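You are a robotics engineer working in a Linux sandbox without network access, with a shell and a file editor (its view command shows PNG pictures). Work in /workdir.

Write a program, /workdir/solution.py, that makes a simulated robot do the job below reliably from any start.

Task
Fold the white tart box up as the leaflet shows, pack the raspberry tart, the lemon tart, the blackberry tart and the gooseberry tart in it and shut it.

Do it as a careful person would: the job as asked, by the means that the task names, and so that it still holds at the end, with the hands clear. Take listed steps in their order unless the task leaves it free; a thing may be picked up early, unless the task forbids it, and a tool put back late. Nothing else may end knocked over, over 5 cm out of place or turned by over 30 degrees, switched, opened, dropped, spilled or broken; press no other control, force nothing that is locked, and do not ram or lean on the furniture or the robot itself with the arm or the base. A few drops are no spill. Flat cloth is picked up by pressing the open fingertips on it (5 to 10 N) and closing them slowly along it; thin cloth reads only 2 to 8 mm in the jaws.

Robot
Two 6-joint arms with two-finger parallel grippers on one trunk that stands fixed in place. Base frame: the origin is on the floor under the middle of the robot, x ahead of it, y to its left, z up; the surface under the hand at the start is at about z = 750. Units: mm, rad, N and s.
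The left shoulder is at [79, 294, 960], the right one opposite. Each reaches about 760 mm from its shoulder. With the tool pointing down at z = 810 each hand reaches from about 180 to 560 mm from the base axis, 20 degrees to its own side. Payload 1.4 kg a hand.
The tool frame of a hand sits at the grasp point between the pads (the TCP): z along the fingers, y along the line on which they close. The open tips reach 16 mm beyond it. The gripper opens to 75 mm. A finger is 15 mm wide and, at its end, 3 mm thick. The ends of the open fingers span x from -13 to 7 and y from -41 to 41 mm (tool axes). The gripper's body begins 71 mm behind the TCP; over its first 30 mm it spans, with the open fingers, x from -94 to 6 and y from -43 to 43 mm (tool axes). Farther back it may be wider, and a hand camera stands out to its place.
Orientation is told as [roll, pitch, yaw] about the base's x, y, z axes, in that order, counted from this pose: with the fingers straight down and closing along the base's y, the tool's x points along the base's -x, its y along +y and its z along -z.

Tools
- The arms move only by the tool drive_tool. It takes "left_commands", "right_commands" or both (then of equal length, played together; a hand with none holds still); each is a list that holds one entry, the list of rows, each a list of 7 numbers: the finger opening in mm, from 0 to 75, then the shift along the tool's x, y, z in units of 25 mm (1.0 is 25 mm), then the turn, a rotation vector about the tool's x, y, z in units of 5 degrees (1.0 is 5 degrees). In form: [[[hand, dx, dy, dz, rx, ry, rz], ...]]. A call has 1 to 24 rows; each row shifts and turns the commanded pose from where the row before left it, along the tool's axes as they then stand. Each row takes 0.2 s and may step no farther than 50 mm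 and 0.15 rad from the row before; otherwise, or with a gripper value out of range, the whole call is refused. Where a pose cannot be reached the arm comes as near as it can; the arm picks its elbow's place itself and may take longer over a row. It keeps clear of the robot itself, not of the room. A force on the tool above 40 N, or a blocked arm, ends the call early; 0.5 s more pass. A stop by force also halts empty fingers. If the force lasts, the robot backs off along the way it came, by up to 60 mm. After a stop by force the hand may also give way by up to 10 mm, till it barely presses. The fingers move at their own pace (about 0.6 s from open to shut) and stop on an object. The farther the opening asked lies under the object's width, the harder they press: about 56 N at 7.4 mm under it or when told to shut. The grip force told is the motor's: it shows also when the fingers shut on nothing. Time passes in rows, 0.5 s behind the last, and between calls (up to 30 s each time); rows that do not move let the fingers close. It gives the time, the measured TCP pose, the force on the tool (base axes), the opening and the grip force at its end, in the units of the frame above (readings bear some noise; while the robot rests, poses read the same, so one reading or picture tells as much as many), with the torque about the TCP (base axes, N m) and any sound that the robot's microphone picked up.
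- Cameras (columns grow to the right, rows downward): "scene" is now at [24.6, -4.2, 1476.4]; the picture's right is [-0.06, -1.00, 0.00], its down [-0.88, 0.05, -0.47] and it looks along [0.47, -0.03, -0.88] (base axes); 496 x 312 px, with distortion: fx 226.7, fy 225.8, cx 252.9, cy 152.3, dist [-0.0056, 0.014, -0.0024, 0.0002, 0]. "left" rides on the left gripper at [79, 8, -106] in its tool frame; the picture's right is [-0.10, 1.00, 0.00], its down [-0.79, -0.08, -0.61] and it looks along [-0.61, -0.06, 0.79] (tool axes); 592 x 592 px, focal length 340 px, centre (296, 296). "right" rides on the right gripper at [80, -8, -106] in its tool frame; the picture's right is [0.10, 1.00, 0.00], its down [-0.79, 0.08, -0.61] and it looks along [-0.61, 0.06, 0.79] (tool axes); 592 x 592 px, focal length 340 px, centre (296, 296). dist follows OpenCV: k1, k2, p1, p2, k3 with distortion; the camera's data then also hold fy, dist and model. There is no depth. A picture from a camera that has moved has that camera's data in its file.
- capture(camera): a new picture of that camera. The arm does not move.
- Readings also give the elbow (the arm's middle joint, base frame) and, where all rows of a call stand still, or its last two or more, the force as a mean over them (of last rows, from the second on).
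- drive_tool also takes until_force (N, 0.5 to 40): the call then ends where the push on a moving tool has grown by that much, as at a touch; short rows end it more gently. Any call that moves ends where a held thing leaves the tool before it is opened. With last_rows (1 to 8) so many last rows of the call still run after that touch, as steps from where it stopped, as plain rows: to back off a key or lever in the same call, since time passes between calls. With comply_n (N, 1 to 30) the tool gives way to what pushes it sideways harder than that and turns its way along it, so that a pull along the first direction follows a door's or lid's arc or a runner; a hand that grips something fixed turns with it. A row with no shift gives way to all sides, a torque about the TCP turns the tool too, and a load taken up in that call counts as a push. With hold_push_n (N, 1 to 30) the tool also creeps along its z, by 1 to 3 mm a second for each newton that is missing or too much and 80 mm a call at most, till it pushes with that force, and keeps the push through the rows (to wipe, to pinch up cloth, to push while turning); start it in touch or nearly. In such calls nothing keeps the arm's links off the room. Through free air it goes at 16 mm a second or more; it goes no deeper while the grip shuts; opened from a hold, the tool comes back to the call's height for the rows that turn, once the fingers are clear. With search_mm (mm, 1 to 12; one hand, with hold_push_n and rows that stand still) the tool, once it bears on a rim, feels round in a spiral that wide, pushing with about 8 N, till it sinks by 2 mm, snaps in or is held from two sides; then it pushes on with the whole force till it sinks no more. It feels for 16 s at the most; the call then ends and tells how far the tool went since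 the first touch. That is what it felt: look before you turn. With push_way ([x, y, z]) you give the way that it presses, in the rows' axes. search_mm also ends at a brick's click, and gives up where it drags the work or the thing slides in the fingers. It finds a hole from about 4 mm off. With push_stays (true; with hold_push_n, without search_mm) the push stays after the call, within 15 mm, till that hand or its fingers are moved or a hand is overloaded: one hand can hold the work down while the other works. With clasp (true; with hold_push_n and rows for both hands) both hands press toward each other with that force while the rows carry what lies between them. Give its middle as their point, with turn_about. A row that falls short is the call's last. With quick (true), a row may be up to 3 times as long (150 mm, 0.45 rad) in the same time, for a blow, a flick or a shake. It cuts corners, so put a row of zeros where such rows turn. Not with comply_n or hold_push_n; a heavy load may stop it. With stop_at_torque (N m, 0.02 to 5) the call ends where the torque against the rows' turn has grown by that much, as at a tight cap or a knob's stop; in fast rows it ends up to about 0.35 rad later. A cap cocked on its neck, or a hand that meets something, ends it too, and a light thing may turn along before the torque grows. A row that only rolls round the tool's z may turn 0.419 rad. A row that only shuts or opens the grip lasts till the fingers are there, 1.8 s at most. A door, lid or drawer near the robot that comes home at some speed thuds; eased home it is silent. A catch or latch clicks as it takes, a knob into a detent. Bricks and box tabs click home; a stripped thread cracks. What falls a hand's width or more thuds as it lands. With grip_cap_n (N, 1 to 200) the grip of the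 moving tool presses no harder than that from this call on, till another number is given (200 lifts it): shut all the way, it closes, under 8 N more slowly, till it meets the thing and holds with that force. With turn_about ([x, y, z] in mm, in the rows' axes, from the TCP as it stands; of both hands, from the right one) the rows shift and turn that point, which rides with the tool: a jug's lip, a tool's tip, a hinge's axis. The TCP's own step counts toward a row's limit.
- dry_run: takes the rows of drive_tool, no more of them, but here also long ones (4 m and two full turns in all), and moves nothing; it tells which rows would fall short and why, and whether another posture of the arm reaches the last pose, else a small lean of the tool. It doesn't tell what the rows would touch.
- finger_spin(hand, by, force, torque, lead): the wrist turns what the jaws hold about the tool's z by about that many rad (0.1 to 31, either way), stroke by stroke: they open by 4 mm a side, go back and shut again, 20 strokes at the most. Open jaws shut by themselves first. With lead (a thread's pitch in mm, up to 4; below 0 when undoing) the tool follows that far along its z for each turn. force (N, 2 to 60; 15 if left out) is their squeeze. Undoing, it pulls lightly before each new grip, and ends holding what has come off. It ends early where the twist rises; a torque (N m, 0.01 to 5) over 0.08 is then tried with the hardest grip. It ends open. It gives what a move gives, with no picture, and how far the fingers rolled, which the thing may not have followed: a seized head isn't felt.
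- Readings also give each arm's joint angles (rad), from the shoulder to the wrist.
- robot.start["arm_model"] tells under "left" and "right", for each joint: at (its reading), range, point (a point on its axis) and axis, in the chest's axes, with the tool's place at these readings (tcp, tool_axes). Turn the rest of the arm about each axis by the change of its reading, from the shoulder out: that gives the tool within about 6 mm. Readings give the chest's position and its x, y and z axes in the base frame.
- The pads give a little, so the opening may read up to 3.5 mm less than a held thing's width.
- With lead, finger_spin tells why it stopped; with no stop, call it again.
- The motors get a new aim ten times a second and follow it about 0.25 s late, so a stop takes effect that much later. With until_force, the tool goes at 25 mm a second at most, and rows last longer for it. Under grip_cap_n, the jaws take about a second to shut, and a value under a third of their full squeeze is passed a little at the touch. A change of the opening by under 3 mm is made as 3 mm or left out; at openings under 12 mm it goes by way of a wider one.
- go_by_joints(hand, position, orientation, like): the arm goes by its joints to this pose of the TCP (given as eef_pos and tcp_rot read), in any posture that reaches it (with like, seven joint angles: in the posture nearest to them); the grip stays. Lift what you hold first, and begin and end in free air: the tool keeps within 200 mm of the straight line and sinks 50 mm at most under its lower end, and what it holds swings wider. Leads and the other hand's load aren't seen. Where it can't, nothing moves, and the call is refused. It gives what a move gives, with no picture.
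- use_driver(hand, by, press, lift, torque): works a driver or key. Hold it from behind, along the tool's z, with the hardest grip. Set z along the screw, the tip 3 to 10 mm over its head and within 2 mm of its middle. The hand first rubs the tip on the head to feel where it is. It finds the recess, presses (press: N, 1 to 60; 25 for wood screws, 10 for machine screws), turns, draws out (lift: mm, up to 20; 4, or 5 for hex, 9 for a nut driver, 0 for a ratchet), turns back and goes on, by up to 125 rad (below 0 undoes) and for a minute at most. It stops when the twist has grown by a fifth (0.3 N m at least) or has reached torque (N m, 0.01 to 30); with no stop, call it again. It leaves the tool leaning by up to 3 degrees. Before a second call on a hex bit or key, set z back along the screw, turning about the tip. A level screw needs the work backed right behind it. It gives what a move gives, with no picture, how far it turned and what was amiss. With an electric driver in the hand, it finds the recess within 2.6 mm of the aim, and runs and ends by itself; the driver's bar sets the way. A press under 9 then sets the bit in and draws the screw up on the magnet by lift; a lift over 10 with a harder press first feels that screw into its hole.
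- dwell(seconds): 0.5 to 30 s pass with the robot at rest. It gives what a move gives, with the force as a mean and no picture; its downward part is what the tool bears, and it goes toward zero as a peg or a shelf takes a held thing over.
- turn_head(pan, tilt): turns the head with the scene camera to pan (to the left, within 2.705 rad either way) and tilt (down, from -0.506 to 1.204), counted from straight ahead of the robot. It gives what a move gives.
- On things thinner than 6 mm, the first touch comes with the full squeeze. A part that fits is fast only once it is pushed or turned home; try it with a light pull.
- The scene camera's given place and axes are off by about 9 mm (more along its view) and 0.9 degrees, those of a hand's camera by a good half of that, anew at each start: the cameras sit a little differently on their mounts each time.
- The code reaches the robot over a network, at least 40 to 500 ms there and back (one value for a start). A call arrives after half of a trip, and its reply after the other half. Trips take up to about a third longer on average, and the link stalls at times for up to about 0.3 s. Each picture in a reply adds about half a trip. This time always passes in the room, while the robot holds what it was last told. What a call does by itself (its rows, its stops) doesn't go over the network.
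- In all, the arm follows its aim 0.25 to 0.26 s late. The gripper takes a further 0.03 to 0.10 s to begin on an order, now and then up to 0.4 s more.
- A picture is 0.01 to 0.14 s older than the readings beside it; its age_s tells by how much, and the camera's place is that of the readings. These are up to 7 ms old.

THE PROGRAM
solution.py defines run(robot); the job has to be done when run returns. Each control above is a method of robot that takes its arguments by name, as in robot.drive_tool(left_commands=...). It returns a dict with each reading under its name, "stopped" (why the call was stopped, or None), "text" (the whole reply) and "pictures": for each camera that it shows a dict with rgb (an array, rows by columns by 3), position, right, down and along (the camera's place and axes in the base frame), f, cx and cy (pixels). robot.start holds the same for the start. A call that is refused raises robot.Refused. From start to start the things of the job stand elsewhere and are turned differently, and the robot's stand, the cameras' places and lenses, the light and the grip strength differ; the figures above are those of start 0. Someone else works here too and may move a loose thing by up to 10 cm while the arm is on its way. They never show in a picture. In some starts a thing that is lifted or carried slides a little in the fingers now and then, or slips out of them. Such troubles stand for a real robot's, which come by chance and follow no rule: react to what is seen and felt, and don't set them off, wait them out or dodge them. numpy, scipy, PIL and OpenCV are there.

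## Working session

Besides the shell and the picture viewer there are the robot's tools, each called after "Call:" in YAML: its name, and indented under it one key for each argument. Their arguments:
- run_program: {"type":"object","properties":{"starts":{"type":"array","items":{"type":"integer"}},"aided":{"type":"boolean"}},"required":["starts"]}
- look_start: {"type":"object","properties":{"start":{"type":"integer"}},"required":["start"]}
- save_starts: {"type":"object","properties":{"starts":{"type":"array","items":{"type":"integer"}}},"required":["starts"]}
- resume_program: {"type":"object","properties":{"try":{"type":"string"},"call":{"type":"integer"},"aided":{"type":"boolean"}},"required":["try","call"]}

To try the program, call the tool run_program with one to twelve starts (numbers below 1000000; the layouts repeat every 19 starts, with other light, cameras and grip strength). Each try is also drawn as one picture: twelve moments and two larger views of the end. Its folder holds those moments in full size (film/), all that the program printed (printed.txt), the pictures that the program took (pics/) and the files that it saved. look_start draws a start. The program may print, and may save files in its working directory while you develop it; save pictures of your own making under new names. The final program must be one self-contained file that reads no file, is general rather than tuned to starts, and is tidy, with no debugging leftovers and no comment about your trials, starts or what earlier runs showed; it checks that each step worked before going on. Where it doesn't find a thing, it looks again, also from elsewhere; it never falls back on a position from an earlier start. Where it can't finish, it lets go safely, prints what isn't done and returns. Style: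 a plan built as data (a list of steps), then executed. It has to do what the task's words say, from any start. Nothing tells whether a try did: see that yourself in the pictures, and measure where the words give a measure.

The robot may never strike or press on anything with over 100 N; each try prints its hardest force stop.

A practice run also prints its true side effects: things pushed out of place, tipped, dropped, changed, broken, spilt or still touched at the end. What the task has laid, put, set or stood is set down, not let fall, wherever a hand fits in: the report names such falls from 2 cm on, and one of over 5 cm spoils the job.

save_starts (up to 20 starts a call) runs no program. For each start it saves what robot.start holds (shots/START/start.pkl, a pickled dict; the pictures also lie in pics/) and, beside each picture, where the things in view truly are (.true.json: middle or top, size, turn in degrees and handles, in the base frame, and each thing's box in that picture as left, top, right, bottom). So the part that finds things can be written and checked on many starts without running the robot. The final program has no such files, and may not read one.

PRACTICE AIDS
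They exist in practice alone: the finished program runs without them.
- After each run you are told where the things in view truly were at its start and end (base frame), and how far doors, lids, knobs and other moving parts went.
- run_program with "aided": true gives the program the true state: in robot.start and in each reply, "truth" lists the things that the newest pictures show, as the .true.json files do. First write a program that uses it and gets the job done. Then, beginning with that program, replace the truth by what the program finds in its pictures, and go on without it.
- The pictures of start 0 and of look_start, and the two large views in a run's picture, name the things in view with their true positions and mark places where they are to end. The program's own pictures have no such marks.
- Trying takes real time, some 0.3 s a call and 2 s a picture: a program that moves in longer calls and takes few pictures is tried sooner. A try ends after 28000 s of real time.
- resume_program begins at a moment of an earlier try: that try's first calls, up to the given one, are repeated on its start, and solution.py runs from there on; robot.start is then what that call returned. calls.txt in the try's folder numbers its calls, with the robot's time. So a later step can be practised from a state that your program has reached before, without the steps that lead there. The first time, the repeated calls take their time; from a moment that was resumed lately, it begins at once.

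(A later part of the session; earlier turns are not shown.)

Call:
run_program:
  starts: [4,6,8,18]
  aided: true

```text
start 4: the program ran to its end; ended at 1428 s after 537 calls; force stops 0; side effects: none; picture: runs/114_start4/film.png
truly, at the start (base frame, mm): white tart box middle [391.0, -58.0, 751.0], turned -170.0 degrees; raspberry tart middle [521.0, 241.0, 763.0], turned 82.0 degrees; white tart box inside top [391.0, -60.0, 753.0], turned -170.0 degrees; lemon tart middle [533.0, 326.0, 763.0], turned 82.0 degrees; blackberry tart middle [436.0, 253.0, 763.0], turned 82.0 degrees; gooseberry tart middle [447.0, 338.0, 763.0], turned 82.0 degrees; white tart box right side middle [282.0, -77.0, 751.0], turned to 0.0 degrees (shut 90.0, open 0.0); white tart box right front ear middle [261.0, 38.0, 751.0], turned to -0.0 degrees (shut 90.0, open 0.0); white tart box right back ear middle [302.0, -191.0, 751.0], turned to 0.0 degrees (shut 90.0, open 0.0); white tart box front wall middle [371.0, 57.0, 751.0], turned to -0.0 degrees (shut 90.0, open 0.0); white tart box wall top middle [366.0, 84.0, 751.0], turned to -0.0 degrees (shut 90.0, open 0.0); white tart box back wall middle [411.0, -172.0, 751.0], turned to -0.0 degrees (shut 90.0, open 0.0); white tart box inner wall middle [361.0, 111.0, 751.0], turned to 0.0 degrees (shut 90.0, open 0.0); white tart box left side middle [500.0, -38.0, 751.0], turned to 0.0 degrees (shut 90.0, open 0.0); white tart box right lid wing middle [332.0, -303.0, 751.0], turned to 0.0 degrees (shut 90.0, open 0.0); white tart box left front ear middle [480.0, 77.0, 751.0], turned to -0.0 degrees (shut 90.0, open 0.0)
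truly, at the end (base frame, mm): white tart box middle [365.0, -68.0, 751.0], turned 172.0 degrees; white tart box back wall middle [352.0, -160.0, 776.0], turned to 87.5 degrees (shut 90.0, open 0.0); small baking sheet middle [484.0, 290.0, 755.0], turned 82.0 degrees; white tart box lid middle [364.0, -75.0, 798.0], turned to 94.1 degrees (shut 90.0, open 0.0); white tart box right lid wing middle [284.0, -61.0, 779.0], turned to 91.1 degrees (shut 90.0, open 0.0); white tart box right side middle [280.0, -57.0, 776.0], turned to 90.9 degrees (shut 90.0, open 0.0); white tart box left side middle [450.0, -80.0, 776.0], turned to 91.5 degrees (shut 90.0, open 0.0); white tart box right front ear middle [321.0, 27.0, 776.0], turned to 89.6 degrees (shut 90.0, open 0.0); white tart box wall top middle [377.0, 19.0, 801.0], turned to 80.1 degrees (shut 90.0, open 0.0); white tart box front wall middle [378.0, 22.0, 776.0], turned to 89.5 degrees (shut 90.0, open 0.0); white tart box inner wall middle [377.0, 16.0, 778.0], turned to 99.4 degrees (shut 90.0, open 0.0); white tart box lid flap middle [376.0, 11.0, 775.0], turned to 85.2 degrees (shut 90.0, open 0.0)
truly, parts that move: white tart box right side turns from 90 (shut) to 0 (open) degrees: 0 at the start, 0 to 147.8 on the way, 90.9 at the end; white tart box right front ear turns from 90 (shut) to 0 (open) degrees: -0 at the start, -27.8 to 136.9 on the way, 89.6 at the end; white tart box right back ear turns from 90 (shut) to 0 (open) degrees: 0 at the start, -27.8 to 148.4 on the way, 89.5 at the end; white tart box front wall turns from 90 (shut) to 0 (open) degrees: -0 at the start, -2.8 to 90.5 on the way, 89.5 at the end; white tart box wall top turns from 90 (shut) to 0 (open) degrees: -0 at the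 start, -0.1 to 98.3 on the way, 80.1 at the end; white tart box back wall turns from 90 (shut) to 0 (open) degrees: -0 at the start, -2.1 to 90.5 on the way, 87.5 at the end; white tart box inner wall turns from 90 (shut) to 0 (open) degrees: 0 at the start, 0 to 110.6 on the way, 99.4 at the end; white tart box left side turns from 90 (shut) to 0 (open) degrees: 0 at the start, 0 to 151.5 on the way, 91.5 at the end
The box is folded, packed and shut.

start 6: the program ran to its end; ended at 1633 s after 622 calls; force stops 0; side effects: none; picture: runs/114_start6/film.png
truly, at the start (base frame, mm): white tart box middle [445.0, -288.0, 751.0], turned 155.0 degrees; raspberry tart middle [396.0, 62.0, 763.0], turned -78.0 degrees; white tart box inside top [444.0, -290.0, 753.0], turned 155.0 degrees; lemon tart middle [414.0, -23.0, 763.0], turned -78.0 degrees; blackberry tart middle [480.0, 79.0, 763.0], turned -78.0 degrees; gooseberry tart middle [498.0, -5.0, 763.0], turned -78.0 degrees; white tart box right side middle [344.0, -241.0, 751.0], turned to 0.0 degrees (shut 90.0, open 0.0); white tart box right back ear middle [295.0, -346.0, 751.0], turned to 0.0 degrees (shut 90.0, open 0.0); white tart box back wall middle [396.0, -394.0, 751.0], turned to -0.0 degrees (shut 90.0, open 0.0); white tart box right front ear middle [394.0, -135.0, 751.0], turned to -0.0 degrees (shut 90.0, open 0.0); white tart box front wall middle [494.0, -183.0, 751.0], turned to -0.0 degrees (shut 90.0, open 0.0); white tart box right lid wing middle [256.0, -454.0, 751.0], turned to 0.0 degrees (shut 90.0, open 0.0); white tart box left side middle [546.0, -335.0, 751.0], turned to 0.0 degrees (shut 90.0, open 0.0); white tart box lid middle [349.0,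 -494.0, 751.0], turned to 0.0 degrees (shut 90.0, open 0.0); white tart box wall top middle [506.0, -157.0, 751.0], turned to -0.0 degrees (shut 90.0, open 0.0); white tart box left back ear middle [497.0, -440.0, 751.0], turned to 0.0 degrees (shut 90.0, open 0.0)
truly, at the end (base frame, mm): white tart box middle [354.0, -186.0, 751.0], turned -170.0 degrees; raspberry tart middle [398.0, -223.0, 762.0], turned 136.0 degrees; white tart box inside top [354.0, -188.0, 753.0], turned -170.0 degrees; lemon tart middle [331.0, -233.0, 762.0], turned -163.0 degrees; blackberry tart middle [380.0, -157.0, 762.0], turned -98.0 degrees; gooseberry tart middle [314.0, -168.0, 762.0], turned -84.0 degrees; white tart box right lid wing middle [308.0, -395.0, 844.0], turned to 90.4 degrees (shut 90.0, open 0.0); white tart box lid flap middle [403.0, -461.0, 893.0], turned to 53.0 degrees (shut 90.0, open 0.0); white tart box lid middle [390.0, -388.0, 826.0], turned to -1.6 degrees (shut 90.0, open 0.0); white tart box right back ear middle [312.0, -285.0, 776.0], turned to 87.3 degrees (shut 90.0, open 0.0); white tart box back wall middle [374.0, -296.0, 765.0], turned to 34.4 degrees (shut 90.0, open 0.0); white tart box left lid wing middle [469.0, -366.0, 844.0], turned to 91.9 degrees (shut 90.0, open 0.0); white tart box right side middle [269.0, -202.0, 776.0], turned to 89.8 degrees (shut 90.0, open 0.0); white tart box left back ear middle [427.0, -264.0, 775.0], turned to 87.9 degrees (shut 90.0, open 0.0); white tart box wall top middle [338.0, -99.0, 801.0], turned to 79.7 degrees (shut 90.0, open 0.0); white tart box left side middle [438.0, -171.0, 776.0], turned to 91.5 degrees (shut 90.0, open 0.0)
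truly, parts that move: white tart box right side turns from 90 (shut) to 0 (open) degrees: 0 at the start, 0 to 148.9 on the way, 89.8 at the end; white tart box right back ear turns from 90 (shut) to 0 (open) degrees: 0 at the start, -31.4 to 147.8 on the way, 87.3 at the end; white tart box back wall turns from 90 (shut) to 0 (open) degrees: -0 at the start, -2.1 to 91.2 on the way, 34.4 at the end; white tart box right front ear turns from 90 (shut) to 0 (open) degrees: -0 at the start, -30.9 to 139 on the way, 89.6 at the end; white tart box front wall turns from 90 (shut) to 0 (open) degrees: -0 at the start, -2.4 to 90.5 on the way, 89.5 at the end; white tart box right lid wing turns from 90 (shut) to 0 (open) degrees: 0 at the start, 0 to 166.2 on the way, 90.4 at the end; white tart box left side turns from 90 (shut) to 0 (open) degrees: 0 at the start, 0 to 150.7 on the way, 91.5 at the end; white tart box lid turns from 90 (shut) to 0 (open) degrees: 0 at the start, -3.1 to 2.6 on the way, -1.6 at the end
raise the back wall: the box is not where it should be
raise the back wall: the box is not where it should be
pack the gooseberry tart: the gooseberry tart is not in its place
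shut the lid: there is no clear way for the right hand
shut the lid: there is no clear way for the right hand
shut the lid: there is no clear way for the right hand
shut the lid: there is no clear way for the right hand
shut the lid: there is no clear way for the right hand
Not done: shut the lid

start 8: the program ran to its end; ended at 1479 s after 487 calls; force stops 4, the hardest at 51 N; side effects: none; picture: runs/114_start8/film.png
truly, at the start (base frame, mm): white tart box middle [319.0, -92.0, 751.0], turned -150.0 degrees; raspberry tart middle [418.0, 313.0, 763.0], turned -164.0 degrees; white tart box inside top [320.0, -94.0, 753.0], turned -150.0 degrees; lemon tart middle [335.0, 289.0, 763.0], turned -164.0 degrees; blackberry tart middle [442.0, 230.0, 763.0], turned -164.0 degrees; gooseberry tart middle [359.0, 206.0, 763.0], turned -164.0 degrees; small baking sheet middle [388.0, 260.0, 755.0], turned -164.0 degrees; white tart box front wall middle [261.0, 8.0, 751.0], turned to -0.0 degrees (shut 90.0, open 0.0); white tart box wall top middle [247.0, 33.0, 751.0], turned to -0.0 degrees (shut 90.0, open 0.0); white tart box right side middle [223.0, -148.0, 751.0], turned to 0.0 degrees (shut 90.0, open 0.0); white tart box right front ear middle [164.0, -46.0, 751.0], turned to -0.0 degrees (shut 90.0, open 0.0); white tart box inner wall middle [234.0, 56.0, 751.0], turned to 0.0 degrees (shut 90.0, open 0.0); white tart box left side middle [416.0, -37.0, 751.0], turned to 0.0 degrees (shut 90.0, open 0.0); white tart box left front ear middle [357.0, 65.0, 751.0], turned to -0.0 degrees (shut 90.0, open 0.0); white tart box back wall middle [377.0, -193.0, 751.0], turned to -0.0 degrees (shut 90.0, open 0.0); white tart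 box right back ear middle [281.0, -248.0, 751.0], turned to 0.0 degrees (shut 90.0, open 0.0)
truly, at the end (base frame, mm): white tart box middle [418.0, -104.0, 751.0], turned 176.0 degrees; raspberry tart middle [418.0, 314.0, 763.0], turned -165.0 degrees; white tart box inside top [418.0, -106.0, 753.0], turned 176.0 degrees; lemon tart middle [335.0, 289.0, 763.0], turned -164.0 degrees; blackberry tart middle [442.0, 230.0, 763.0], turned -164.0 degrees; gooseberry tart middle [359.0, 206.0, 763.0], turned -164.0 degrees; small baking sheet middle [388.0, 260.0, 755.0], turned -164.0 degrees; white tart box right lid wing middle [323.0, -302.0, 837.0], turned to 91.1 degrees (shut 90.0, open 0.0); white tart box lid flap middle [399.0, -391.0, 881.0], turned to 53.7 degrees (shut 90.0, open 0.0); white tart box lid middle [405.0, -313.0, 819.0], turned to -1.8 degrees (shut 90.0, open 0.0); white tart box left lid wing middle [486.0, -312.0, 837.0], turned to 92.5 degrees (shut 90.0, open 0.0); white tart box right back ear middle [354.0, -190.0, 775.0], turned to 87.6 degrees (shut 90.0, open 0.0); white tart box back wall middle [411.0, -217.0, 764.0], turned to 30.9 degrees (shut 90.0, open 0.0); white tart box wall top middle [424.0, -16.0, 801.0], turned to 80.0 degrees (shut 90.0, open 0.0); white tart box inner wall middle [424.0, -20.0, 778.0], turned to 99.1 degrees (shut 90.0, open 0.0); white tart box left back ear middle [471.0, -197.0, 775.0], turned to 88.0 degrees (shut 90.0, open 0.0)
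truly, parts that move: white tart box front wall turns from 90 (shut) to 0 (open) degrees: -0 at the start, -1.9 to 90.6 on the way, 89.5 at the end; white tart box wall top turns from 90 (shut) to 0 (open) degrees: -0 at the start, -0.2 to 113.1 on the way, 80 at the end; white tart box right side turns from 90 (shut) to 0 (open) degrees: 0 at the start, 0 to 148 on the way, 91.5 at the end; white tart box right front ear turns from 90 (shut) to 0 (open) degrees: -0 at the start, -27.8 to 138.4 on the way, 89.6 at the end; white tart box inner wall turns from 90 (shut) to 0 (open) degrees: 0 at the start, 0 to 108.4 on the way, 99.1 at the end; white tart box left side turns from 90 (shut) to 0 (open) degrees: 0 at the start, 0 to 150.7 on the way, 91.5 at the end; white tart box left front ear turns from 90 (shut) to 0 (open) degrees: -0 at the start, -38.8 to 141.5 on the way, 89.6 at the end; white tart box back wall turns from 90 (shut) to 0 (open) degrees: -0 at the start, -2 to 90.5 on the way, 30.9 at the end
stand the other side up: stopped in row 2 (right hand): the force on the tool passed its limit at 51 N (the readings are from after the stop); the commanded pose is now the measured one
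lock the inner wall: the box is not where it should be
raise the back wall: the box is not where it should be
raise the back wall: the box is not where it should be
press the far wing in: stopped in row 24 (right hand): the force on the tool passed its limit at 40 N (the readings are from after the stop); the commanded pose is now the measured one
press the far wing in: the box is not where it should be
press the far wing in: stopped in row 19 (right hand): the force on the tool passed its limit at 48 N (the readings are from after the stop); the commanded pose is now the measured one
press the far wing in: stopped in row 20 (right hand): the force on the tool passed its limit at 46 N (the readings are from after the stop); the commanded pose is now the measured one
pack the raspberry tart: the left hand cannot reach far enough

start 18: the program ran to its end; ended at 1301 s after 491 calls; force stops 1, the hardest at 44 N; side effects: none; picture: runs/114_start18/film.png
truly, at the start (base frame, mm): white tart box middle [332.0, -243.0, 751.0], turned 168.0 degrees; raspberry tart middle [230.0, 67.0, 763.0], turned -16.0 degrees; white tart box inside top [332.0, -245.0, 753.0], turned 168.0 degrees; lemon tart middle [313.0, 44.0, 763.0], turned -16.0 degrees; blackberry tart middle [253.0, 150.0, 763.0], turned -16.0 degrees; gooseberry tart middle [336.0, 127.0, 763.0], turned -16.0 degrees; white tart box front wall middle [356.0, -129.0, 751.0], turned to -0.0 degrees (shut 90.0, open 0.0); white tart box wall top middle [362.0, -102.0, 751.0], turned to -0.0 degrees (shut 90.0, open 0.0); white tart box left side middle [441.0, -266.0, 751.0], turned to 0.0 degrees (shut 90.0, open 0.0); white tart box left front ear middle [465.0, -151.0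, 751.0], turned to -0.0 degrees (shut 90.0, open 0.0); white tart box inner wall middle [367.0, -75.0, 751.0], turned to 0.0 degrees (shut 90.0, open 0.0); small baking sheet middle [283.0, 97.0, 755.0], turned -16.0 degrees; white tart box right side middle [224.0, -220.0, 751.0], turned to 0.0 degrees (shut 90.0, open 0.0); white tart box right front ear middle [248.0, -105.0, 751.0], turned to -0.0 degrees (shut 90.0, open 0.0); white tart box back wall middle [309.0, -357.0, 751.0], turned to -0.0 degrees (shut 90.0, open 0.0); tart box leaflet middle [613.0, -284.0, 883.0], turned -87.0 degrees
truly, at the end (base frame, mm): white tart box middle [448.0, 51.0, 751.0], turned 156.0 degrees; raspberry tart middle [194.0, 95.0, 763.0], turned -33.0 degrees; white tart box inside top [447.0, 49.0, 753.0], turned 156.0 degrees; lemon tart middle [266.0, 48.0, 763.0], turned -33.0 degrees; blackberry tart middle [241.0, 167.0, 763.0], turned -34.0 degrees; gooseberry tart middle [313.0, 120.0, 763.0], turned -34.0 degrees; white tart box lid flap middle [335.0, -210.0, 886.0], turned to 52.8 degrees (shut 90.0, open 0.0); white tart box lid middle [365.0, -140.0, 822.0], turned to -1.2 degrees (shut 90.0, open 0.0); white tart box right lid wing middle [293.0, -101.0, 840.0], turned to 90.9 degrees (shut 90.0, open 0.0); white tart box left lid wing middle [442.0, -166.0, 840.0], turned to 91.8 degrees (shut 90.0, open 0.0); small baking sheet middle [253.0, 108.0, 755.0], turned -34.0 degrees; white tart box right side middle [369.0, 85.0, 776.0], turned to 91.3 degrees (shut 90.0, open 0.0); white tart box wall top middle [483.0, 132.0, 801.0], turned to 79.6 degrees (shut 90.0, open 0.0); white tart box front wall middle [484.0, 135.0, 776.0], turned to 89.5 degrees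 (shut 90.0, open 0.0); white tart box inner wall middle [482.0, 128.0, 778.0], turned to 99.5 degrees (shut 90.0, open 0.0); tart box leaflet middle [620.0, -285.0, 883.0], turned -89.0 degrees
truly, parts that move: white tart box front wall turns from 90 (shut) to 0 (open) degrees: -0 at the start, -1.1 to 90.5 on the way, 89.5 at the end; white tart box wall top turns from 90 (shut) to 0 (open) degrees: -0 at the start, -0.3 to 102.6 on the way, 79.6 at the end; white tart box left side turns from 90 (shut) to 0 (open) degrees: 0 at the start, 0 to 149.1 on the way, 91.6 at the end; white tart box left front ear turns from 90 (shut) to 0 (open) degrees: -0 at the start, -31.7 to 139.6 on the way, 89.6 at the end; white tart box inner wall turns from 90 (shut) to 0 (open) degrees: 0 at the start, 0 to 110.4 on the way, 99.5 at the end; white tart box right side turns from 90 (shut) to 0 (open) degrees: 0 at the start, 0 to 148.4 on the way, 91.3 at the end; white tart box right front ear turns from 90 (shut) to 0 (open) degrees: -0 at the start, -28.3 to 139 on the way, 89.6 at the end; white tart box back wall turns from 90 (shut) to 0 (open) degrees: -0 at the start, -2.8 to 89.8 on the way, 32 at the end
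stand the other side up: stopped in row 1 (right hand): the force on the tool passed its limit at 44 N (the readings are from after the stop); the commanded pose is now the measured one
turn the four ears in: the box is not where it should be
turn the four ears in: the box is not where it should be
pack the raspberry tart: the raspberry tart is not where it should be
pack the raspberry tart: the raspberry tart is not where it should be
pack the raspberry tart: the raspberry tart is not where it should be
pack the raspberry tart: the raspberry tart is not where it should be
pack the raspberry tart: the raspberry tart is out of reach
Not done: pack the raspberry tart; pack the lemon tart; pack the blackberry tart; pack the gooseberry tart; see that all four are in; shut the lid
```

```bash
cd /workdir; cat N C L; echo; grep -E '^(==|!|\?|\* best_place)' runs/114_start8/log.txt | cut -c1-170
```

```text
#!/bin/bash
# N RUN from to [sed]: log lines between two call numbers; truth shown only where it changes
python3 - "$@" <<'P'
import sys,glob,re
f=sorted(glob.glob('/workdir/runs/'+sys.argv[1].replace('/','_start')+('' if '/' in sys.argv[1] else '*')+'/log.txt'))[-1]; n=0; last={}; a,b=int(sys.argv[2]),int(sys.argv[3])
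for l in open(f):
    m=re.search(r'#(\d+)',l); n=int(m[1]) if m else n
    if a<=n<=b:
        w=l.split(); o=[]
        for x in w:
            m=re.fullmatch(r'(B)(\[.*)|(FBe|FFe|NBe|NFe|FS|NS|FWg|FW|WT|IW|BW|LID|NW|FL)(-?\d+)',x)
            if m:
                k=m[1] or m[3]
                if last.get(k)==x: continue
                last[k]=x
            o.append(x)
        print(re.sub(r'\.\d G',' G',' '.join(o))[:150])
P
#!/bin/bash
sed -E 's/ (FBe|FFe|NBe|NFe)(8[6-9]|90)//g; s/ (FS|NS|FW)(8[7-9]|9[0-2])//g; s/ IW9[89]//; s/ WT(79|8[01])//; s/ (FWg|NW)(9[89]|10[01])//g; s/ [zx]\[-?[0-9]+,-?[0-9]+,-?[0-9]+\]//g' | cut -c1-${W:-140}
#!/bin/bash
# L PATTERN [grep -v regex] [tail]: logs of runs
for d in $(ls -d /workdir/runs/${1}*); do echo "--- $(basename $d)"; grep -vE "${2:-^ #}" $d/log.txt | tail -n ${3:-60} | cut -c1-${W:-170}; done

== 0 find the blank and the tarts #0 t0 B[319,-92,30] 
== 1 learn the arms' errors #4 t9 B[319,-92,30] 
== 2 stand one side up #33 t70 B[319,-92,30] 
? #53 locate failed r12 B[320,-92,30] FS13
* best_place [293,-116,34]->[385,-230,-10] hint(385, -230, -10) worth[20] space37 
== 3 stand the other side up #90 t264 B[390,-231,-9] FBe-20 FFe-19 FS88
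* best_place [390,-236,-8]->[390,-236,-8] hint(385, -225, -10) worth[20] space47 
* best_place [389,-231,-8]->[389,-231,-8] hint(385, -225, -10) worth[20] space47 
? #112 locate failed r12 B[387,-229,-9] FBe-20 FFe-19 FS88 NS12
* best_place [386,-234,-9]->[386,-234,-9] hint(385, -225, -10) worth[20] space48 
!#130 stopped in row 2 (right hand): the force on the tool passed its limit at 51 N (the readings are from after the
!! stand the other side up: stopped in row 2 (right hand): the force on the tool passed its limit at 51 N (the readings are from after the stop); the commanded pose is no
* best_place [405,-237,-10]->[405,-190,-28] hint(360, -215, -20) worth[17] space15 
== 4 turn the four ears in #150 t430 B[407,-186,-28] FBe-20 FFe-19 FS88 NBe-13 NFe-13 NS88
* best_place [409,-187,-26]->[390,-260,0] hint(390, -260, 0) worth[20,17,20,20,18,20,20,18] space121 
== 5 raise the front wall #212 t623 B[399,-241,1] FBe89 FFe83 FS90 NBe88 NFe82 NS88
* best_place [401,-248,0]->[390,-275,5] hint(390, -275, 5) worth[17] space130 
== 6 lock the inner wall #227 t672 B[391,-272,5]z755 BW2 FBe89 FFe83 FS86 FW44 NBe88 NFe85 NS88
* best_place [391,-268,6]->[380,-185,-10] hint(380, -185, -10) worth[20,20] space63 
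? #229 locate failed r25 B[391,-272,5]z755 BW2 FBe89 FFe83 FS86 FW44 NBe88 NFe85 NS88
!! lock the inner wall: the box is not where it should be
* best_place [391,-269,6]->[380,-185,-10] hint(380, -185, -10) worth[19,20] space63 
!#258 stopped in row 21 (left hand): the held thing left the tool; the commanded pose is now the measured one
!#270  heard: click, click
== 7 raise the back wall #276 t809 B[384,-181,-10] FBe89 FFe90 FS90 FW90 IW99 NBe88 NFe90 NS89 WT80
* best_place [385,-182,-9]->[380,-100,-10] hint(380, -100, -10) worth[17] space63 
? #279 locate failed r25 B[384,-181,-10] FBe89 FFe90 FS90 FW90 IW99 NBe88 NFe90 NS89 WT80
!! raise the back wall: the box is not where it should be
* best_place [382,-184,-9]->[380,-100,-10] hint(380, -100, -10) worth[17] space63 
? #287 locate failed r25 B[384,-181,-10] FBe89 FFe90 FS90 FW90 IW99 NBe88 NFe90 NS89 WT80
!! raise the back wall: the box is not where it should be
* best_place [383,-185,-9]->[380,-100,-10] hint(380, -100, -10) worth[16] space63 
== 8 start the near wing #307 t904 B[378,-98,-11] BW35 FBe88 FFe90 FS90 FW90 IW99 NBe88 NFe90 NS92 WT80
* best_place [378,-104,-10]->[410,-170,36] hint(410, -170, 12) worth[18] space56 31s
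== 9 start the far wing #327 t996 B[410,-158,35] BW34 FBe88 FFe90 FS90 FW90 IW99 NBe88 NFe90 NS92 NW63 WT80
* best_place [413,-161,35]->[515,-75,-70] hint(410, -150, -70) worth[18] space13 9s
== 10 press the near wing in #349 t1073 B[511,-65,-69] BW33 FBe88 FFe90 FS92 FW90 FWg67 IW99 NBe88 NFe90 NS92 NW63 WT80
* best_place [508,-65,-69]->[400,-110,-10] hint(400, -110, -10) worth[20,20] space108 
== 11 press the far wing in #374 t1145 B[417,-104,-11] BW34 FBe88 FFe90 FS92 FW90 FWg67 IW99 LID-3 NBe88 NFe90 NS92 NW91 WT80
* best_place [417,-108,-11]->[417,-108,-11] hint(400, -110, -10) worth[20,20] space130 
!#381 stopped in row 24 (right hand): the force on the tool passed its limit at 40 N (the readings are from after th
!! press the far wing in: stopped in row 24 (right hand): the force on the tool passed its limit at 40 N (the readings are from after the stop); the commanded pose is now
! travel share right 0.68
? #387 locate failed r140 B[430,-106,-22]z798 BW31 FBe88 FFe90 FS92 FW90 FWg70 IW99 NBe88 NFe90 NS92 NW91 WT80
* best_place [409,-107,-9]->[409,-107,-9] hint(400, -110, -10) worth[20,19] space132 
? #389 locate failed r25 B[430,-106,-22]z798 BW31 FBe88 FFe90 FS92 FW90 FWg70 IW99 NBe88 NFe90 NS92 NW91 WT80
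!! press the far wing in: the box is not where it should be
* best_place [431,-99,-22]->[431,-99,-22] hint(400, -110, -10) worth[20,20] space49 
!#403 stopped in row 19 (right hand): the force on the tool passed its limit at 48 N (the readings are from after th
!! press the far wing in: stopped in row 19 (right hand): the force on the tool passed its limit at 48 N (the readings are from after the stop); the commanded pose is now
* best_place [440,-103,-31]->[440,-103,-31] hint(400, -110, -10) worth[18,14] space54 3s
!#416 stopped in row 20 (right hand): the force on the tool passed its limit at 46 N (the readings are from after th
!! press the far wing in: stopped in row 20 (right hand): the force on the tool passed its limit at 46 N (the readings are from after the stop); the commanded pose is now
* best_place [442,-108,-40]->[400,-110,-2] hint(400, -110, -10) worth[19,20] space115 
== 12 fold the flap in #449 t1374 B[410,-103,-3] BW32 FBe88 FFe90 FS92 FW90 FWg92 IW99 LID-3 NBe88 NFe90 NS92 NW91 WT80
* best_place [410,-102,-3]->[410,-102,-3] hint(410, -130, 0) worth[19] space117 
== 13 set the box ready #460 t1412 B[418,-104,-4] BW31 FBe88 FFe90 FL54 FS92 FW90 FWg92 IW99 LID-2 NBe88 NFe90 NS92 NW91 WT80
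* best_place [416,-107,-3]->[416,-107,-3] hint(410, -130, 0) worth[14,15,16,19,20,17,17,20] space102 
== 14 pack the raspberry tart #462 t1415 B[418,-104,-4] BW31 FBe88 FFe90 FL54 FS92 FW90 FWg92 IW99 LID-2 NBe88 NFe90 NS92 NW91 WT80
? #478 locate failed r15 B[418,-104,-4] BW31 FBe88 FFe90 FL54 FS92 FW90 FWg92 IW99 LID-2 NBe88 NFe90 NS92 NW91 WT80
!! pack the raspberry tart: the left hand cannot reach far enough
!! CRASH 
== end #487 t1478 B[418,-104,-4] BW31 FBe88 FFe90 FL54 FS92 FW90 FWg92 IW99 LID-2 NBe88 NFe90 NS92 NW91 WT80
```

```bash
cd /workdir; grep -E '^(==|!|\?|\* best_place)' runs/114_start18/log.txt | cut -c1-150; echo; grep -E '^(!|\?|== 7|== 1[79])' runs/114_start6/log.txt | cut -c1-150; echo; grep -E '^(!|\?)' runs/114_start4/log.txt | cut -c1-150
```

```text
== 0 find the blank and the tarts #0 t0 B[332,-243,-12] 
== 1 learn the arms' errors #4 t9 B[332,-243,-12] 
== 2 stand one side up #35 t60 B[332,-243,-12] 
* best_place [305,-242,-11]->[305,-242,-11] hint(385, -230, -10) worth[19] space0 
! travel share right 0.66
== 3 stand the other side up #87 t203 B[307,-246,-10] FBe-15 FFe-15 FS88
* best_place [310,-248,-11]->[385,-225,-10] hint(385, -225, -10) worth[20] space12 
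* best_place [380,-218,-9]->[380,-218,-9] hint(385, -225, -10) worth[20] space17 
* best_place [380,-217,-9]->[380,-217,-9] hint(385, -225, -10) worth[20] space17 
!#134 stopped in row 1 (right hand): the force on the tool passed its limit at 44 N (the readings are from after the
!! stand the other side up: stopped in row 1 (right hand): the force on the tool passed its limit at 44 N (the readings are from after the stop); the 
* best_place [395,-222,-10]->[405,-165,-20] hint(360, -215, -20) worth[16] space14 
== 4 turn the four ears in #154 t366 B[397,-167,-19] FBe-9 FS88 NBe-14 NFe-13 NS88
* best_place [404,-169,-19]->[345,-285,0] hint(390, -260, 0) worth[20,17,19,16,14,20,20,18] space62 3s
? #156 locate failed r25 B[397,-167,-19] FBe-9 FS88 NBe-14 NFe-13 NS88
!! turn the four ears in: the box is not where it should be
* best_place [402,-172,-19]->[345,-210,-8] hint(390, -260, 0) worth[-5,6,-9,20,9,20,20,18] space7 5s
? #219 locate failed r25 B[340,-209,-7] FBe89 FFe82 FS89 NBe88 NFe-10 NS88
!! turn the four ears in: the box is not where it should be
* best_place [349,-195,-8]->[349,-195,-8] hint(390, -260, 0) worth[19,18] space41 
== 5 raise the front wall #245 t622 B[344,-195,-8] BW-2 FBe89 FFe82 FS88 NBe88 NFe82 NS88
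* best_place [344,-196,-8]->[375,-275,5] hint(390, -275, 5) worth[17] space14 
== 6 lock the inner wall #262 t674 B[371,-272,6] FBe89 FFe82 FS85 FW43 NBe88 NFe85 NS88
* best_place [375,-275,6]->[380,-185,-10] hint(380, -185, -10) worth[20,20] space52 
!#286 stopped in row 21 (left hand): the held thing left the tool; the commanded pose is now the measured one
!#297  heard: click, click
== 7 raise the back wall #304 t777 B[374,-185,-9] FBe89 FFe90 FS90 FW90 IW100 NBe88 NFe90 NS89 WT80
* best_place [380,-189,-10]->[380,-100,-10] hint(380, -100, -10) worth[17] space53 
== 8 start the near wing #319 t826 B[374,-99,-10] BW35 FBe88 FFe90 FS90 FW90 IW100 NBe88 NFe90 NS91 WT80
* best_place [380,-102,-10]->[335,-170,12] hint(410, -170, 12) worth[14] space17 10s
== 9 start the far wing #340 t892 B[328,-161,13] BW33 FBe88 FFe90 FS90 FW90 IW100 NBe88 NFe90 NS91 NW64 WT80
* best_place [332,-164,12]->[485,25,-54] hint(410, -150, -70) worth[18] space14 
! travel share right 0.18
== 10 press the near wing in #362 t954 B[477,30,-53] BW34 FBe88 FFe90 FS90 FW90 FWg65 IW100 NBe88 NFe90 NS91 NW64 WT80
* best_place [481,29,-54]->[400,-110,-10] hint(400, -110, -10) worth[20,20] space41 
== 11 press the far wing in #389 t1028 B[407,-111,-11] BW34 FBe88 FFe90 FS90 FW90 FWg65 IW100 LID-2 NBe88 NFe90 NS91 NW91 WT80
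* best_place [411,-112,-12]->[411,-112,-12] hint(400, -110, -10) worth[20,19] space27 
== 12 fold the flap in #408 t1082 B[409,-110,-12] BW33 FBe88 FFe90 FS90 FW90 FWg92 IW100 LID-3 NBe88 NFe90 NS91 NW91 WT80
* best_place [416,-111,-13]->[416,-111,-13] hint(410, -130, 0) worth[19] space22 
== 13 set the box ready #419 t1118 B[409,-110,-12] BW32 FBe88 FFe90 FL53 FS90 FW90 FWg92 IW100 NBe88 NFe90 NS91 NW91 WT80
* best_place [412,-114,-12]->[455,45,-24] hint(410, -130, 0) worth[0,20,11,19,20,17,7,20] space12 
* best_place [412,-114,-12]->[455,45,-24] hint(410, -130, 0) worth[0,20,11,19] space12 
== 14 pack the raspberry tart #430 t1144 B[448,51,-24] BW32 FBe88 FFe90 FL53 FS92 FW90 FWg92 IW100 NBe88 NFe90 NS91 NW91 WT80
!! pack the raspberry tart: the raspberry tart is not where it should be
!! pack the raspberry tart: the raspberry tart is not where it should be
!! pack the raspberry tart: the raspberry tart is not where it should be
!! pack the raspberry tart: the raspberry tart is not where it should be
!! pack the raspberry tart: the raspberry tart is out of reach
!! Not done: pack the raspberry tart; pack the lemon tart; pack the blackberry tart; pack the gooseberry tart; see that all four are in; shut the lid
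== end #491 t1301 B[448,51,-24] BW32 FBe88 FFe90 FL53 FS92 FW90 FWg92 IW100 NBe88 NFe90 NS91 NW91 WT80

? #105 locate failed r12 B[438,-281,-24] FBe-19 FFe-19 FS89 NS10
!#239 stopped in row 21 (left hand): the held thing left the tool; the commanded pose is now the measured one
!#240 stopped in row 1 (left hand): the held thing left the tool; the commanded pose is now the measured one
!#251  heard: click, click
== 7 raise the back wall #260 t680 B[370,-187,6] FBe89 FFe90 FS90 FW90 IW100 NBe87 NFe90 NS90 WT80
? #263 locate failed r25 B[370,-187,6] FBe89 FFe90 FS90 FW90 IW100 NBe87 NFe90 NS90 WT80
!! raise the back wall: the box is not where it should be
? #271 locate failed r25 B[370,-187,6] FBe89 FFe90 FS90 FW90 IW100 NBe87 NFe90 NS90 WT80
!! raise the back wall: the box is not where it should be
! travel share right 0.37
== 17 pack the gooseberry tart #501 t1344 B[358,-131,6]z756 BW34 FBe88 FFe90 FL53 FS92 FW90 FWg92 IW99 LID-2 NBe88 NFe90 NS92 NW90 WT80
? #519 locate failed r15 B[358,-131,6]z756 BW34 FBe88 FFe90 FL53 FS92 FW90 FWg92 IW99 LID-2 NBe88 NFe90 NS92 NW90 WT80
!! pack the gooseberry tart: the gooseberry tart is not in its place
== 19 shut the lid #560 t1469 B[349,-132,4] BW34 FBe88 FFe90 FL53 FS92 FW90 FWg92 IW99 LID-2 NBe87 NFe90 NS91 NW90 WT80
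! travel share right 0.15
!! shut the lid: there is no clear way for the right hand
! travel share right 0.13
!! shut the lid: there is no clear way for the right hand
! travel share right 0.1
!! shut the lid: there is no clear way for the right hand
! travel share right 0.09
!! shut the lid: there is no clear way for the right hand
! travel share right 0.11
!! shut the lid: there is no clear way for the right hand
!! Not done: shut the lid

!#244 stopped in row 21 (left hand): the held thing left the tool; the commanded pose is now the measured one
!#256  heard: click, click
! travel share right 0.61
! travel share right 0.59
!! The box is folded, packed and shut.
```

```bash
cd /workdir; ./N 114/8 119 134 | ./C; echo; ./N 114/18 122 137 | ./C; echo; ./N 114/8 374 386 | ./C; ./N 114/8 399 404 | ./C
```

```text
#119 r g[-100,0,18] e[5,-1,1] w52 G4 F[2,3,22] B[387,-229,-9] FBe-20 FFe-19 NS54
#120 r g[-109,0,24] e[4,1,1] w74 G0 F[6,2,19] NS28
#121 r g[-104,0,33] e[3,2,-2] w75 G0 F[-1,1,-3] B[386,-229,-9]
#123 r g[-137,54,134] e[-1,-2,-1] w75 G0 F[-1,0,2]
= #124 hand r45 share0.98 len900 moved[6,-2,1] err[0,-5,0] cam[0,0,-5] NS=29/28 FS=95/88
* best_place [386,-234,-9]->[386,-234,-9] hint(385, -225, -10) worth[20] space48
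* choose right comfort40 cost-29 near side al0 lean0 f-1
#126 r g[-104,0,33] e[-3,-3,0] w75 G0 F[-1,0,3]
= #127 hand r25 share1.00 len232 moved[-6,3,0] err[-6,-2,0] cam[0,0,1] FS=95/88
#128 r g[-103,0,4] e[0,-3,0] w74 G0 F[-2,0,14]
#129 r g[-109,0,4] e[8,-1,0] w48 G4 F[5,0,6] B[387,-229,-9] NS29
!#130 stopped in row 2 (right hand): the force on the tool passed its limit at 51 N (the readings are from after the
#131 r g[-84,-4,23] e[0,0,0] w2 G59 F[-3,-2,2] B[386,-229,-9] NS83
!! stand the other side up: stopped in row 2 (right hand): the force on the tool passed its limit at 51 N (the readings are from after the s
#132 r g[-84,-4,23] e[0,0,0] w59 G0 F[1,0,1] B[405,-235,-11] NS44
#133 r g[-89,-2,92] e[1,1,-1] w59 G0 F[0,-1,-3]
#134 r g[-122,-190,180] e[0,0,-1] w74 G0 F[0,0,-2]

#122 r g[-101,0,3] e[-1,-1,2] w69 G0 F[-6,1,22] B[374,-216,-9] FBe-9 FFe-15 NS11
#123 r g[-96,0,3] e[-5,-2,2] w63 G6 F[-8,4,27] NS13
#125 r g[-97,0,18] e[1,-2,3] w58 G5 F[-1,0,20] NS52
#126 r g[-103,0,22] e[0,0,3] w74 G0 F[4,0,18] B[374,-215,-9] NS27
#127 r g[-104,0,33] e[2,2,0] w74 G0 F[0,0,-2]
#128 r g[-137,54,134] e[-1,0,0] w74 G0 F[1,-1,-2]
= #129 hand r45 share0.95 len952 moved[3,-2,1] err[6,-2,0] cam[0,0,-4] NS=29/27 FS=96/88
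* best_place [380,-217,-9]->[380,-217,-9] hint(385, -225, -10) worth[20] space17
* choose right comfort32 cost-29 near side al0 lean0 f-1
#130 r g[-104,0,33] e[0,-2,-2] w74 G0 F[0,0,2]
= #131 hand r25 share0.93 len212 moved[-2,2,-1] err[4,-1,-1] cam[0,0,0] FS=96/88
#132 r g[-103,0,4] e[-3,-3,0] w74 G0 F[-1,-1,8]
#133 r g[-109,0,4] e[5,-1,-1] w47 G1 F[0,-3,5] B[376,-216,-9] NS28
!#134 stopped in row 1 (right hand): the force on the tool passed its limit at 44 N (the readings are from after the
#135 r g[-88,-4,22] e[0,0,0] w2 G20 F[1,3,7] B[375,-216,-9] NS82
!! stand the other side up: stopped in row 1 (right hand): the force on the tool passed its limit at 44 N (the readings are from after the s
#136 r g[-88,-4,22] e[-2,-2,-1] w60 G0 F[1,2,0] B[389,-220,-9] FFe-7 NS43
#137 r g[-93,-2,91] e[-1,-1,-1] w60 G0 F[2,1,-2]

= #374 hand r45 share0.99 len1148 moved[7,0,-1] err[0,-4,0] cam[0,0,0] NW=92/91
== 11 press the far wing in #374 t1145 B[417,-104,-11] BW34 FWg67 LID-3 NW91
* choose right comfort44 cost0 far wing al0 lean0 f1
* best_place [417,-108,-11]->[417,-108,-11] hint(400, -110, -10) worth[20,20] space130
* choose right comfort44 cost0 far wing al0 lean0 f1
* choose right comfort24 cost0 at[79,-186,134]
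#375 r g[74,-218,141] e[-1,-2,2] w75 G0 F[-5,0,-1]
= #376 hand r25 share0.93 len828 moved[-8,1,2] err[-8,-3,2] cam[0,0,3]
#377 r g[74,-217,93] e[0,-2,2] w75 G0 F[0,-1,2]
#378 r g[74,-217,93] e[1,0,2] w75 G0 F[-6,-1,-1]
#379 r g[74,-240,3] e[-2,0,3] w75 G0 F[0,1,5] B[414,-117,-11]z798 BW32
#380 r g[74,-240,3] e[-2,1,3] w74 G0 F[1,2,23] B[414,-118,-11]z800
!#381 stopped in row 24 (right hand): the force on the tool passed its limit at 40 N (the readings are from after th
#382 r g[57,-240,25] e[0,0,0] w43 G1 F[0,0,4] B[416,-117,-12]z800 FWg109
!! press the far wing in: stopped in row 24 (right hand): the force on the tool passed its limit at 40 N (the readings are from after the st
#383 r g[57,-240,25] e[5,0,4] w60 G0 F[-3,3,8] B[430,-106,-22]z799 FWg70
#384 r g[29,-239,85] e[-1,0,-2] w60 G0 F[1,0,-3] B[430,-106,-22]z798 BW31
! travel share right 0.68
#386 r g[-129,-318,180] e[-1,-2,0] w75 G0 F[-3,1,-2]
#399 r g[74,-240,17] e[-5,-1,-3] w75 G0 F[-3,0,4] B[430,-106,-22]z798 BW31 FWg70 NW91
#400 r g[74,-240,17] e[0,0,-3] w75 G0 F[-4,-1,2]
#401 r g[74,-240,3] e[-3,0,0] w74 G0 F[1,-2,12] B[430,-106,-22]z799
#402 r g[74,-240,3] e[-4,-1,0] w74 G0 F[3,-3,29]
!#403 stopped in row 19 (right hand): the force on the tool passed its limit at 48 N (the readings are from after th
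#404 r g[61,-241,19] e[0,0,0] w57 G1 F[-4,-2,5] FWg94
!! press the far wing in: stopped in row 19 (right hand): the force on the tool passed its limit at 48 N (the readings are from after the st
```

```bash
cd /workdir; cat ov.py | head -30; cat fin/5_arm.py
```

```text
"""ov.py RUN n,n,.. [size]: recorded views with the true card (green) and the refitted one (red)"""
exec(open('/workdir/rm.py').read().split("if __name__")[0])
MINE = {'NS': 'near side', 'FS': 'far side', 'NFe': 'near front ear', 'FFe': 'far front ear', 'NBe': 'near back ear', 'FBe': 'far back ear', 'FW': 'front wall', 'WT': 'wall top', 'IW': 'inner wall', 'BW': 'back wall', 'LID': 'lid', 'NW': 'near wing', 'FWg': 'far wing', 'FL': 'flap'}
def truth(r): b=r['B']; return Frame(b['centre'][0],b['centre'][1],b['yaw']%360-180),Shape({MINE[k]:v for k,v in r['A'].items()})
def recs(run):
    f=open(sorted(glob.glob('/workdir/runs/'+run.replace('/','_start')+('' if '/' in run else '*')+'/rec.pkl'))[-1],'rb')
    while True:
        try: yield pickle.load(f)
        except EOFError: break
def cases(run):
    R=list(recs(run)); L={r['n']:r['args'] for r in R if r['control']=='locate'}
    return [(r,L.get(r['n'])) for r in R if r['control']=='view']
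def refit(r,args): 
    v=view_of(r); return v,locate(v,Frame(*r['box']),Shape(r['angles']),*args)
def draw(v,items,size=400,crop=True):
    im=np.ascontiguousarray(v.rgb[...,::-1]); k=4 if v.size[0]<500 else 2; im=cv2.resize(im,None,fx=k,fy=k,interpolation=cv2.INTER_CUBIC); P=[]
    for box,shape,pose,c in items:
        o=Outline(v,pose,box,shape)
        for p in o.pixels: cv2.circle(im,tuple(np.round((p+.5)*k-.5).astype(int).tolist()),1,c,-1); P.append((p+.5)*k)
    if crop and P:
        P=np.array(P); c=(P.min(0)+P.max(0))/2; s=(P.max(0)-P.min(0)).max()+40; im=cv2.getRectSubPix(im,(int(s),int(s)),tuple(c.tolist()))
    return cv2.resize(im,(size,size),interpolation=cv2.INTER_AREA)
if sys.argv[0].endswith('ov.py'):
    ns=[int(x) for x in sys.argv[2].split(',')]; T=[]; size=int(sys.argv[3]) if len(sys.argv)>3 else 450
    for r,args in cases(sys.argv[1]):
        if r['n'] in ns:
            v=view_of(r); it=[(*truth(r),v.pose,(0,160,0))] if r['B'] else []
            try: f=refit(r,args)[1]; it.append((f.box,f.shape,f.pose,(0,0,255)))
            except Exception as e: print(r['n'],repr(e)); it.append((Frame(*r['box']),Shape(r['angles']),v.pose,(255,0,0)))
            T.append(draw(v,it,size,'full' not in sys.argv))
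# ---------------------------------------------------------------- the arms


class Arm:
    """One arm: its command, and the errors between what its motors read and where it truly is."""

    # Joint offsets, sag of three joints per N m, turn and shift of the camera on its mount.
    PRIOR = np.r_[np.zeros(6), 0.0012, 0.0016, 0.0065, np.zeros(6)]
    SPREAD = np.r_[np.full(6, 0.035), 0.0007, 0.0007, 0.002, np.full(3, 0.007), np.full(3, 4.0)]
    TIP_CORNER = np.array([5.9, 1.7, 15.7])

    def __init__(self, start, hand):
        self.hand, self.chain, self.errors = hand, Chain(start, hand), self.PRIOR.copy()
        (position, rotation), (eye, axes) = read_pose(start, hand), View(start["pictures"][hand]).pose
        self.mount = rotation.T @ (eye - position), rotation.T @ axes
        self.sightings, self.tips = [], None
        self.offset, self.cap, self.holding = np.zeros(3), 200, False
        self.take_over(start, start[hand + "_width"])

    def take_over(self, reply, width):
        """Goes on from where the hand is."""
        self.q = self.sent = self.joints(reply)
        self.lead, self.trim, self.goal = np.zeros(6), np.zeros(3), self.pose_at(self.q, width)

    def joints(self, reply):
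        q = np.array(reply[self.hand + "_joint angles"])[Chain.JOINTS]
        exact = self.chain.inverse(*read_pose(reply, self.hand), q)
        return q if exact is None else exact

    def bend(self, weight, errors):
        return errors[:6] + np.r_[0, errors[6:9], 0, 0] * weight

    def true_pose(self, q):
        return self.chain.forward(q + self.bend(self.chain.weight(q), self.errors))[:2]

    def pose_at(self, q, width):
        position, rotation = self.true_pose(q)
        return Pose(WORLD.local(position + rotation @ TIP), rotation, width)

    def camera_on(self, position, rotation, errors):
        return position + rotation @ (self.mount[0] + errors[12:]), rotation @ self.mount[1] @ turn(errors[9:12])

    def solve(self, pose, q=None):
        """The motor angles (near q) that truly put the finger tips at this pose, or None."""
        position = WORLD.world(pose.tip) - pose.rotation @ TIP
        first = self.chain.postures(position, pose.rotation) if q is None else q + self.errors[:6]
        true = self.chain.inverse(position, pose.rotation, first)
        return None if true is None else true - self.bend(self.chain.weight(true - self.errors[:6]), self.errors)

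    def balls(self, q, width):
        """The hand, wrist and forearm (the last seven) as balls in the base frame, for one posture or many."""
        position, rotation, points, _ = self.chain.forward(q + self.errors[:6])
        hand = hand_balls(width)
        shares = np.linspace(0, 1, 7)[:, None]
        centres = np.concatenate([hand[:, :3] @ np.swapaxes(rotation, -1, -2) + position[..., None, :],
                                  points[..., 4:5, :], points[..., 3:5, :].mean(-2, keepdims=True),
                                  points[..., 2:3, :] * shares + points[..., 3:4, :] * (1 - shares)], -2)
        radii = np.broadcast_to(np.r_[hand[:, 3], np.full(9, 42.0)][:, None], centres.shape[:-1] + (1,))
        return np.concatenate([centres, radii], -1)

    def cover(self, q, width):
        """Balls that cover all of the arm in a picture."""
        points = self.chain.forward(q + self.errors[:6])[2]
        links = np.r_[np.linspace(points[1], points[2], 8), np.linspace(points[2], points[3], 10)]
        return np.r_[self.balls(q, width) + [0, 0, 0, 9], np.c_[links, np.r_[np.full(8, 70), np.linspace(75, 52, 10)]]]

    def rows_for(self, poses):
        """For each pose of the base frame the row of drive_tool and the arm's state after it."""
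        q, lead, sent, rows = self.q, self.lead, self.sent, []
        for pose in poses:
            before, q = q, self.solve(pose.but(shift=self.trim), q)
            if q is None:
                raise Trouble(f"the {self.hand} hand cannot reach far enough")
            lead = np.clip(lead + 2 * (q - before), -Chain.FRICTION, Chain.FRICTION)
            command = q + lead + self.chain.effort(q, pose.push) * (Chain.GIVE + Chain.HIDDEN_GIVE)
            command = np.clip(command, self.chain.limits[:, 0] + 0.035, self.chain.limits[:, 1] - 0.035)
            step = self.chain.step(sent, command)
            count = int(max(np.linalg.norm(step[:3]) / 46, np.linalg.norm(step[3:]) / 0.143)) + 1
            for part in np.linspace(sent, command, count + 1)[1:]:
                row = np.r_[np.clip(pose.width, 0, 75), self.chain.step(sent, part) / np.repeat([25, np.radians(5)], 3)]
                rows.append((row.tolist(), (q, lead, part, pose)))
                sent = part
        return rows

    def add_sighting(self, q, fit):
        covariance = fit.covariance[3:, 3:] + np.diag(np.repeat([0.003, 0.8], 3) ** 2)
        whiten = np.linalg.inv(np.linalg.cholesky(covariance))
        self.sightings.append((q, self.chain.weight(q), fit.box, *fit.pose, whiten))

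    def misfits(self, errors, box):
        """All sightings of the flat blank and of the finger tips against the model, in standard deviations."""
        parts = [(errors - self.PRIOR) / self.SPREAD]
        for q, weight, seen, eye, axes, whiten in self.sightings:
            position, rotation = self.camera_on(*self.chain.forward(q + self.bend(weight, errors))[:2], errors)
            rotation = seen.rotation @ box.rotation.T @ rotation
            parts.append(whiten @ np.r_[rotvec(rotation @ axes.T), seen.world(box.local(position)) - eye])
        if self.tips:
            lens, pixels, width = self.tips
            corners = np.array([(self.TIP_CORNER + EY * width / 2) * [1, side, 1] for side in (-1, 1)])
            parts.append((project(corners, self.camera_on(np.zeros(3), np.eye(3), errors), *lens) - pixels).ravel())
        return np.concatenate(parts)


def fit_errors(arms, guess):
    """Fits both arms' errors and the blank's place to all sightings; gives that place."""
    spread = np.array([10.0, 10.0, 1.7])

    def misfits(x):
        parts = [arm.misfits(errors, Frame(*x[30:])) for arm, errors in zip(arms, x[:30].reshape(2, -1))]
        return np.concatenate(parts + [(x[30:] - guess.values) / spread])

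    first = np.concatenate([arm.errors for arm in arms] + [guess.values])
    scale = np.r_[Arm.SPREAD, Arm.SPREAD, spread]
    x = least_squares(misfits, first, x_scale=scale, loss="soft_l1", f_scale=2.0, max_nfev=20).x
    for arm, errors in zip(arms, x[:30].reshape(2, -1)):
        arm.errors = errors
        arm.goal = arm.pose_at(arm.q, arm.goal.width)
    return Frame(*x[30:])


def body_gap(balls):
    """How far balls are from the robot's platform and from the arms' feet."""
    x, y, z, radius = np.moveaxis(balls, -1, 0)
    platform = np.hypot(np.maximum(x - 146, 0), np.maximum(z - 835, 0))
    foot = np.hypot(np.maximum(np.hypot(x - 60, np.abs(y) - 300) - 40, 0), np.maximum(z - 990, 0))
    return (np.minimum(platform, foot) - radius).min(-1)
```

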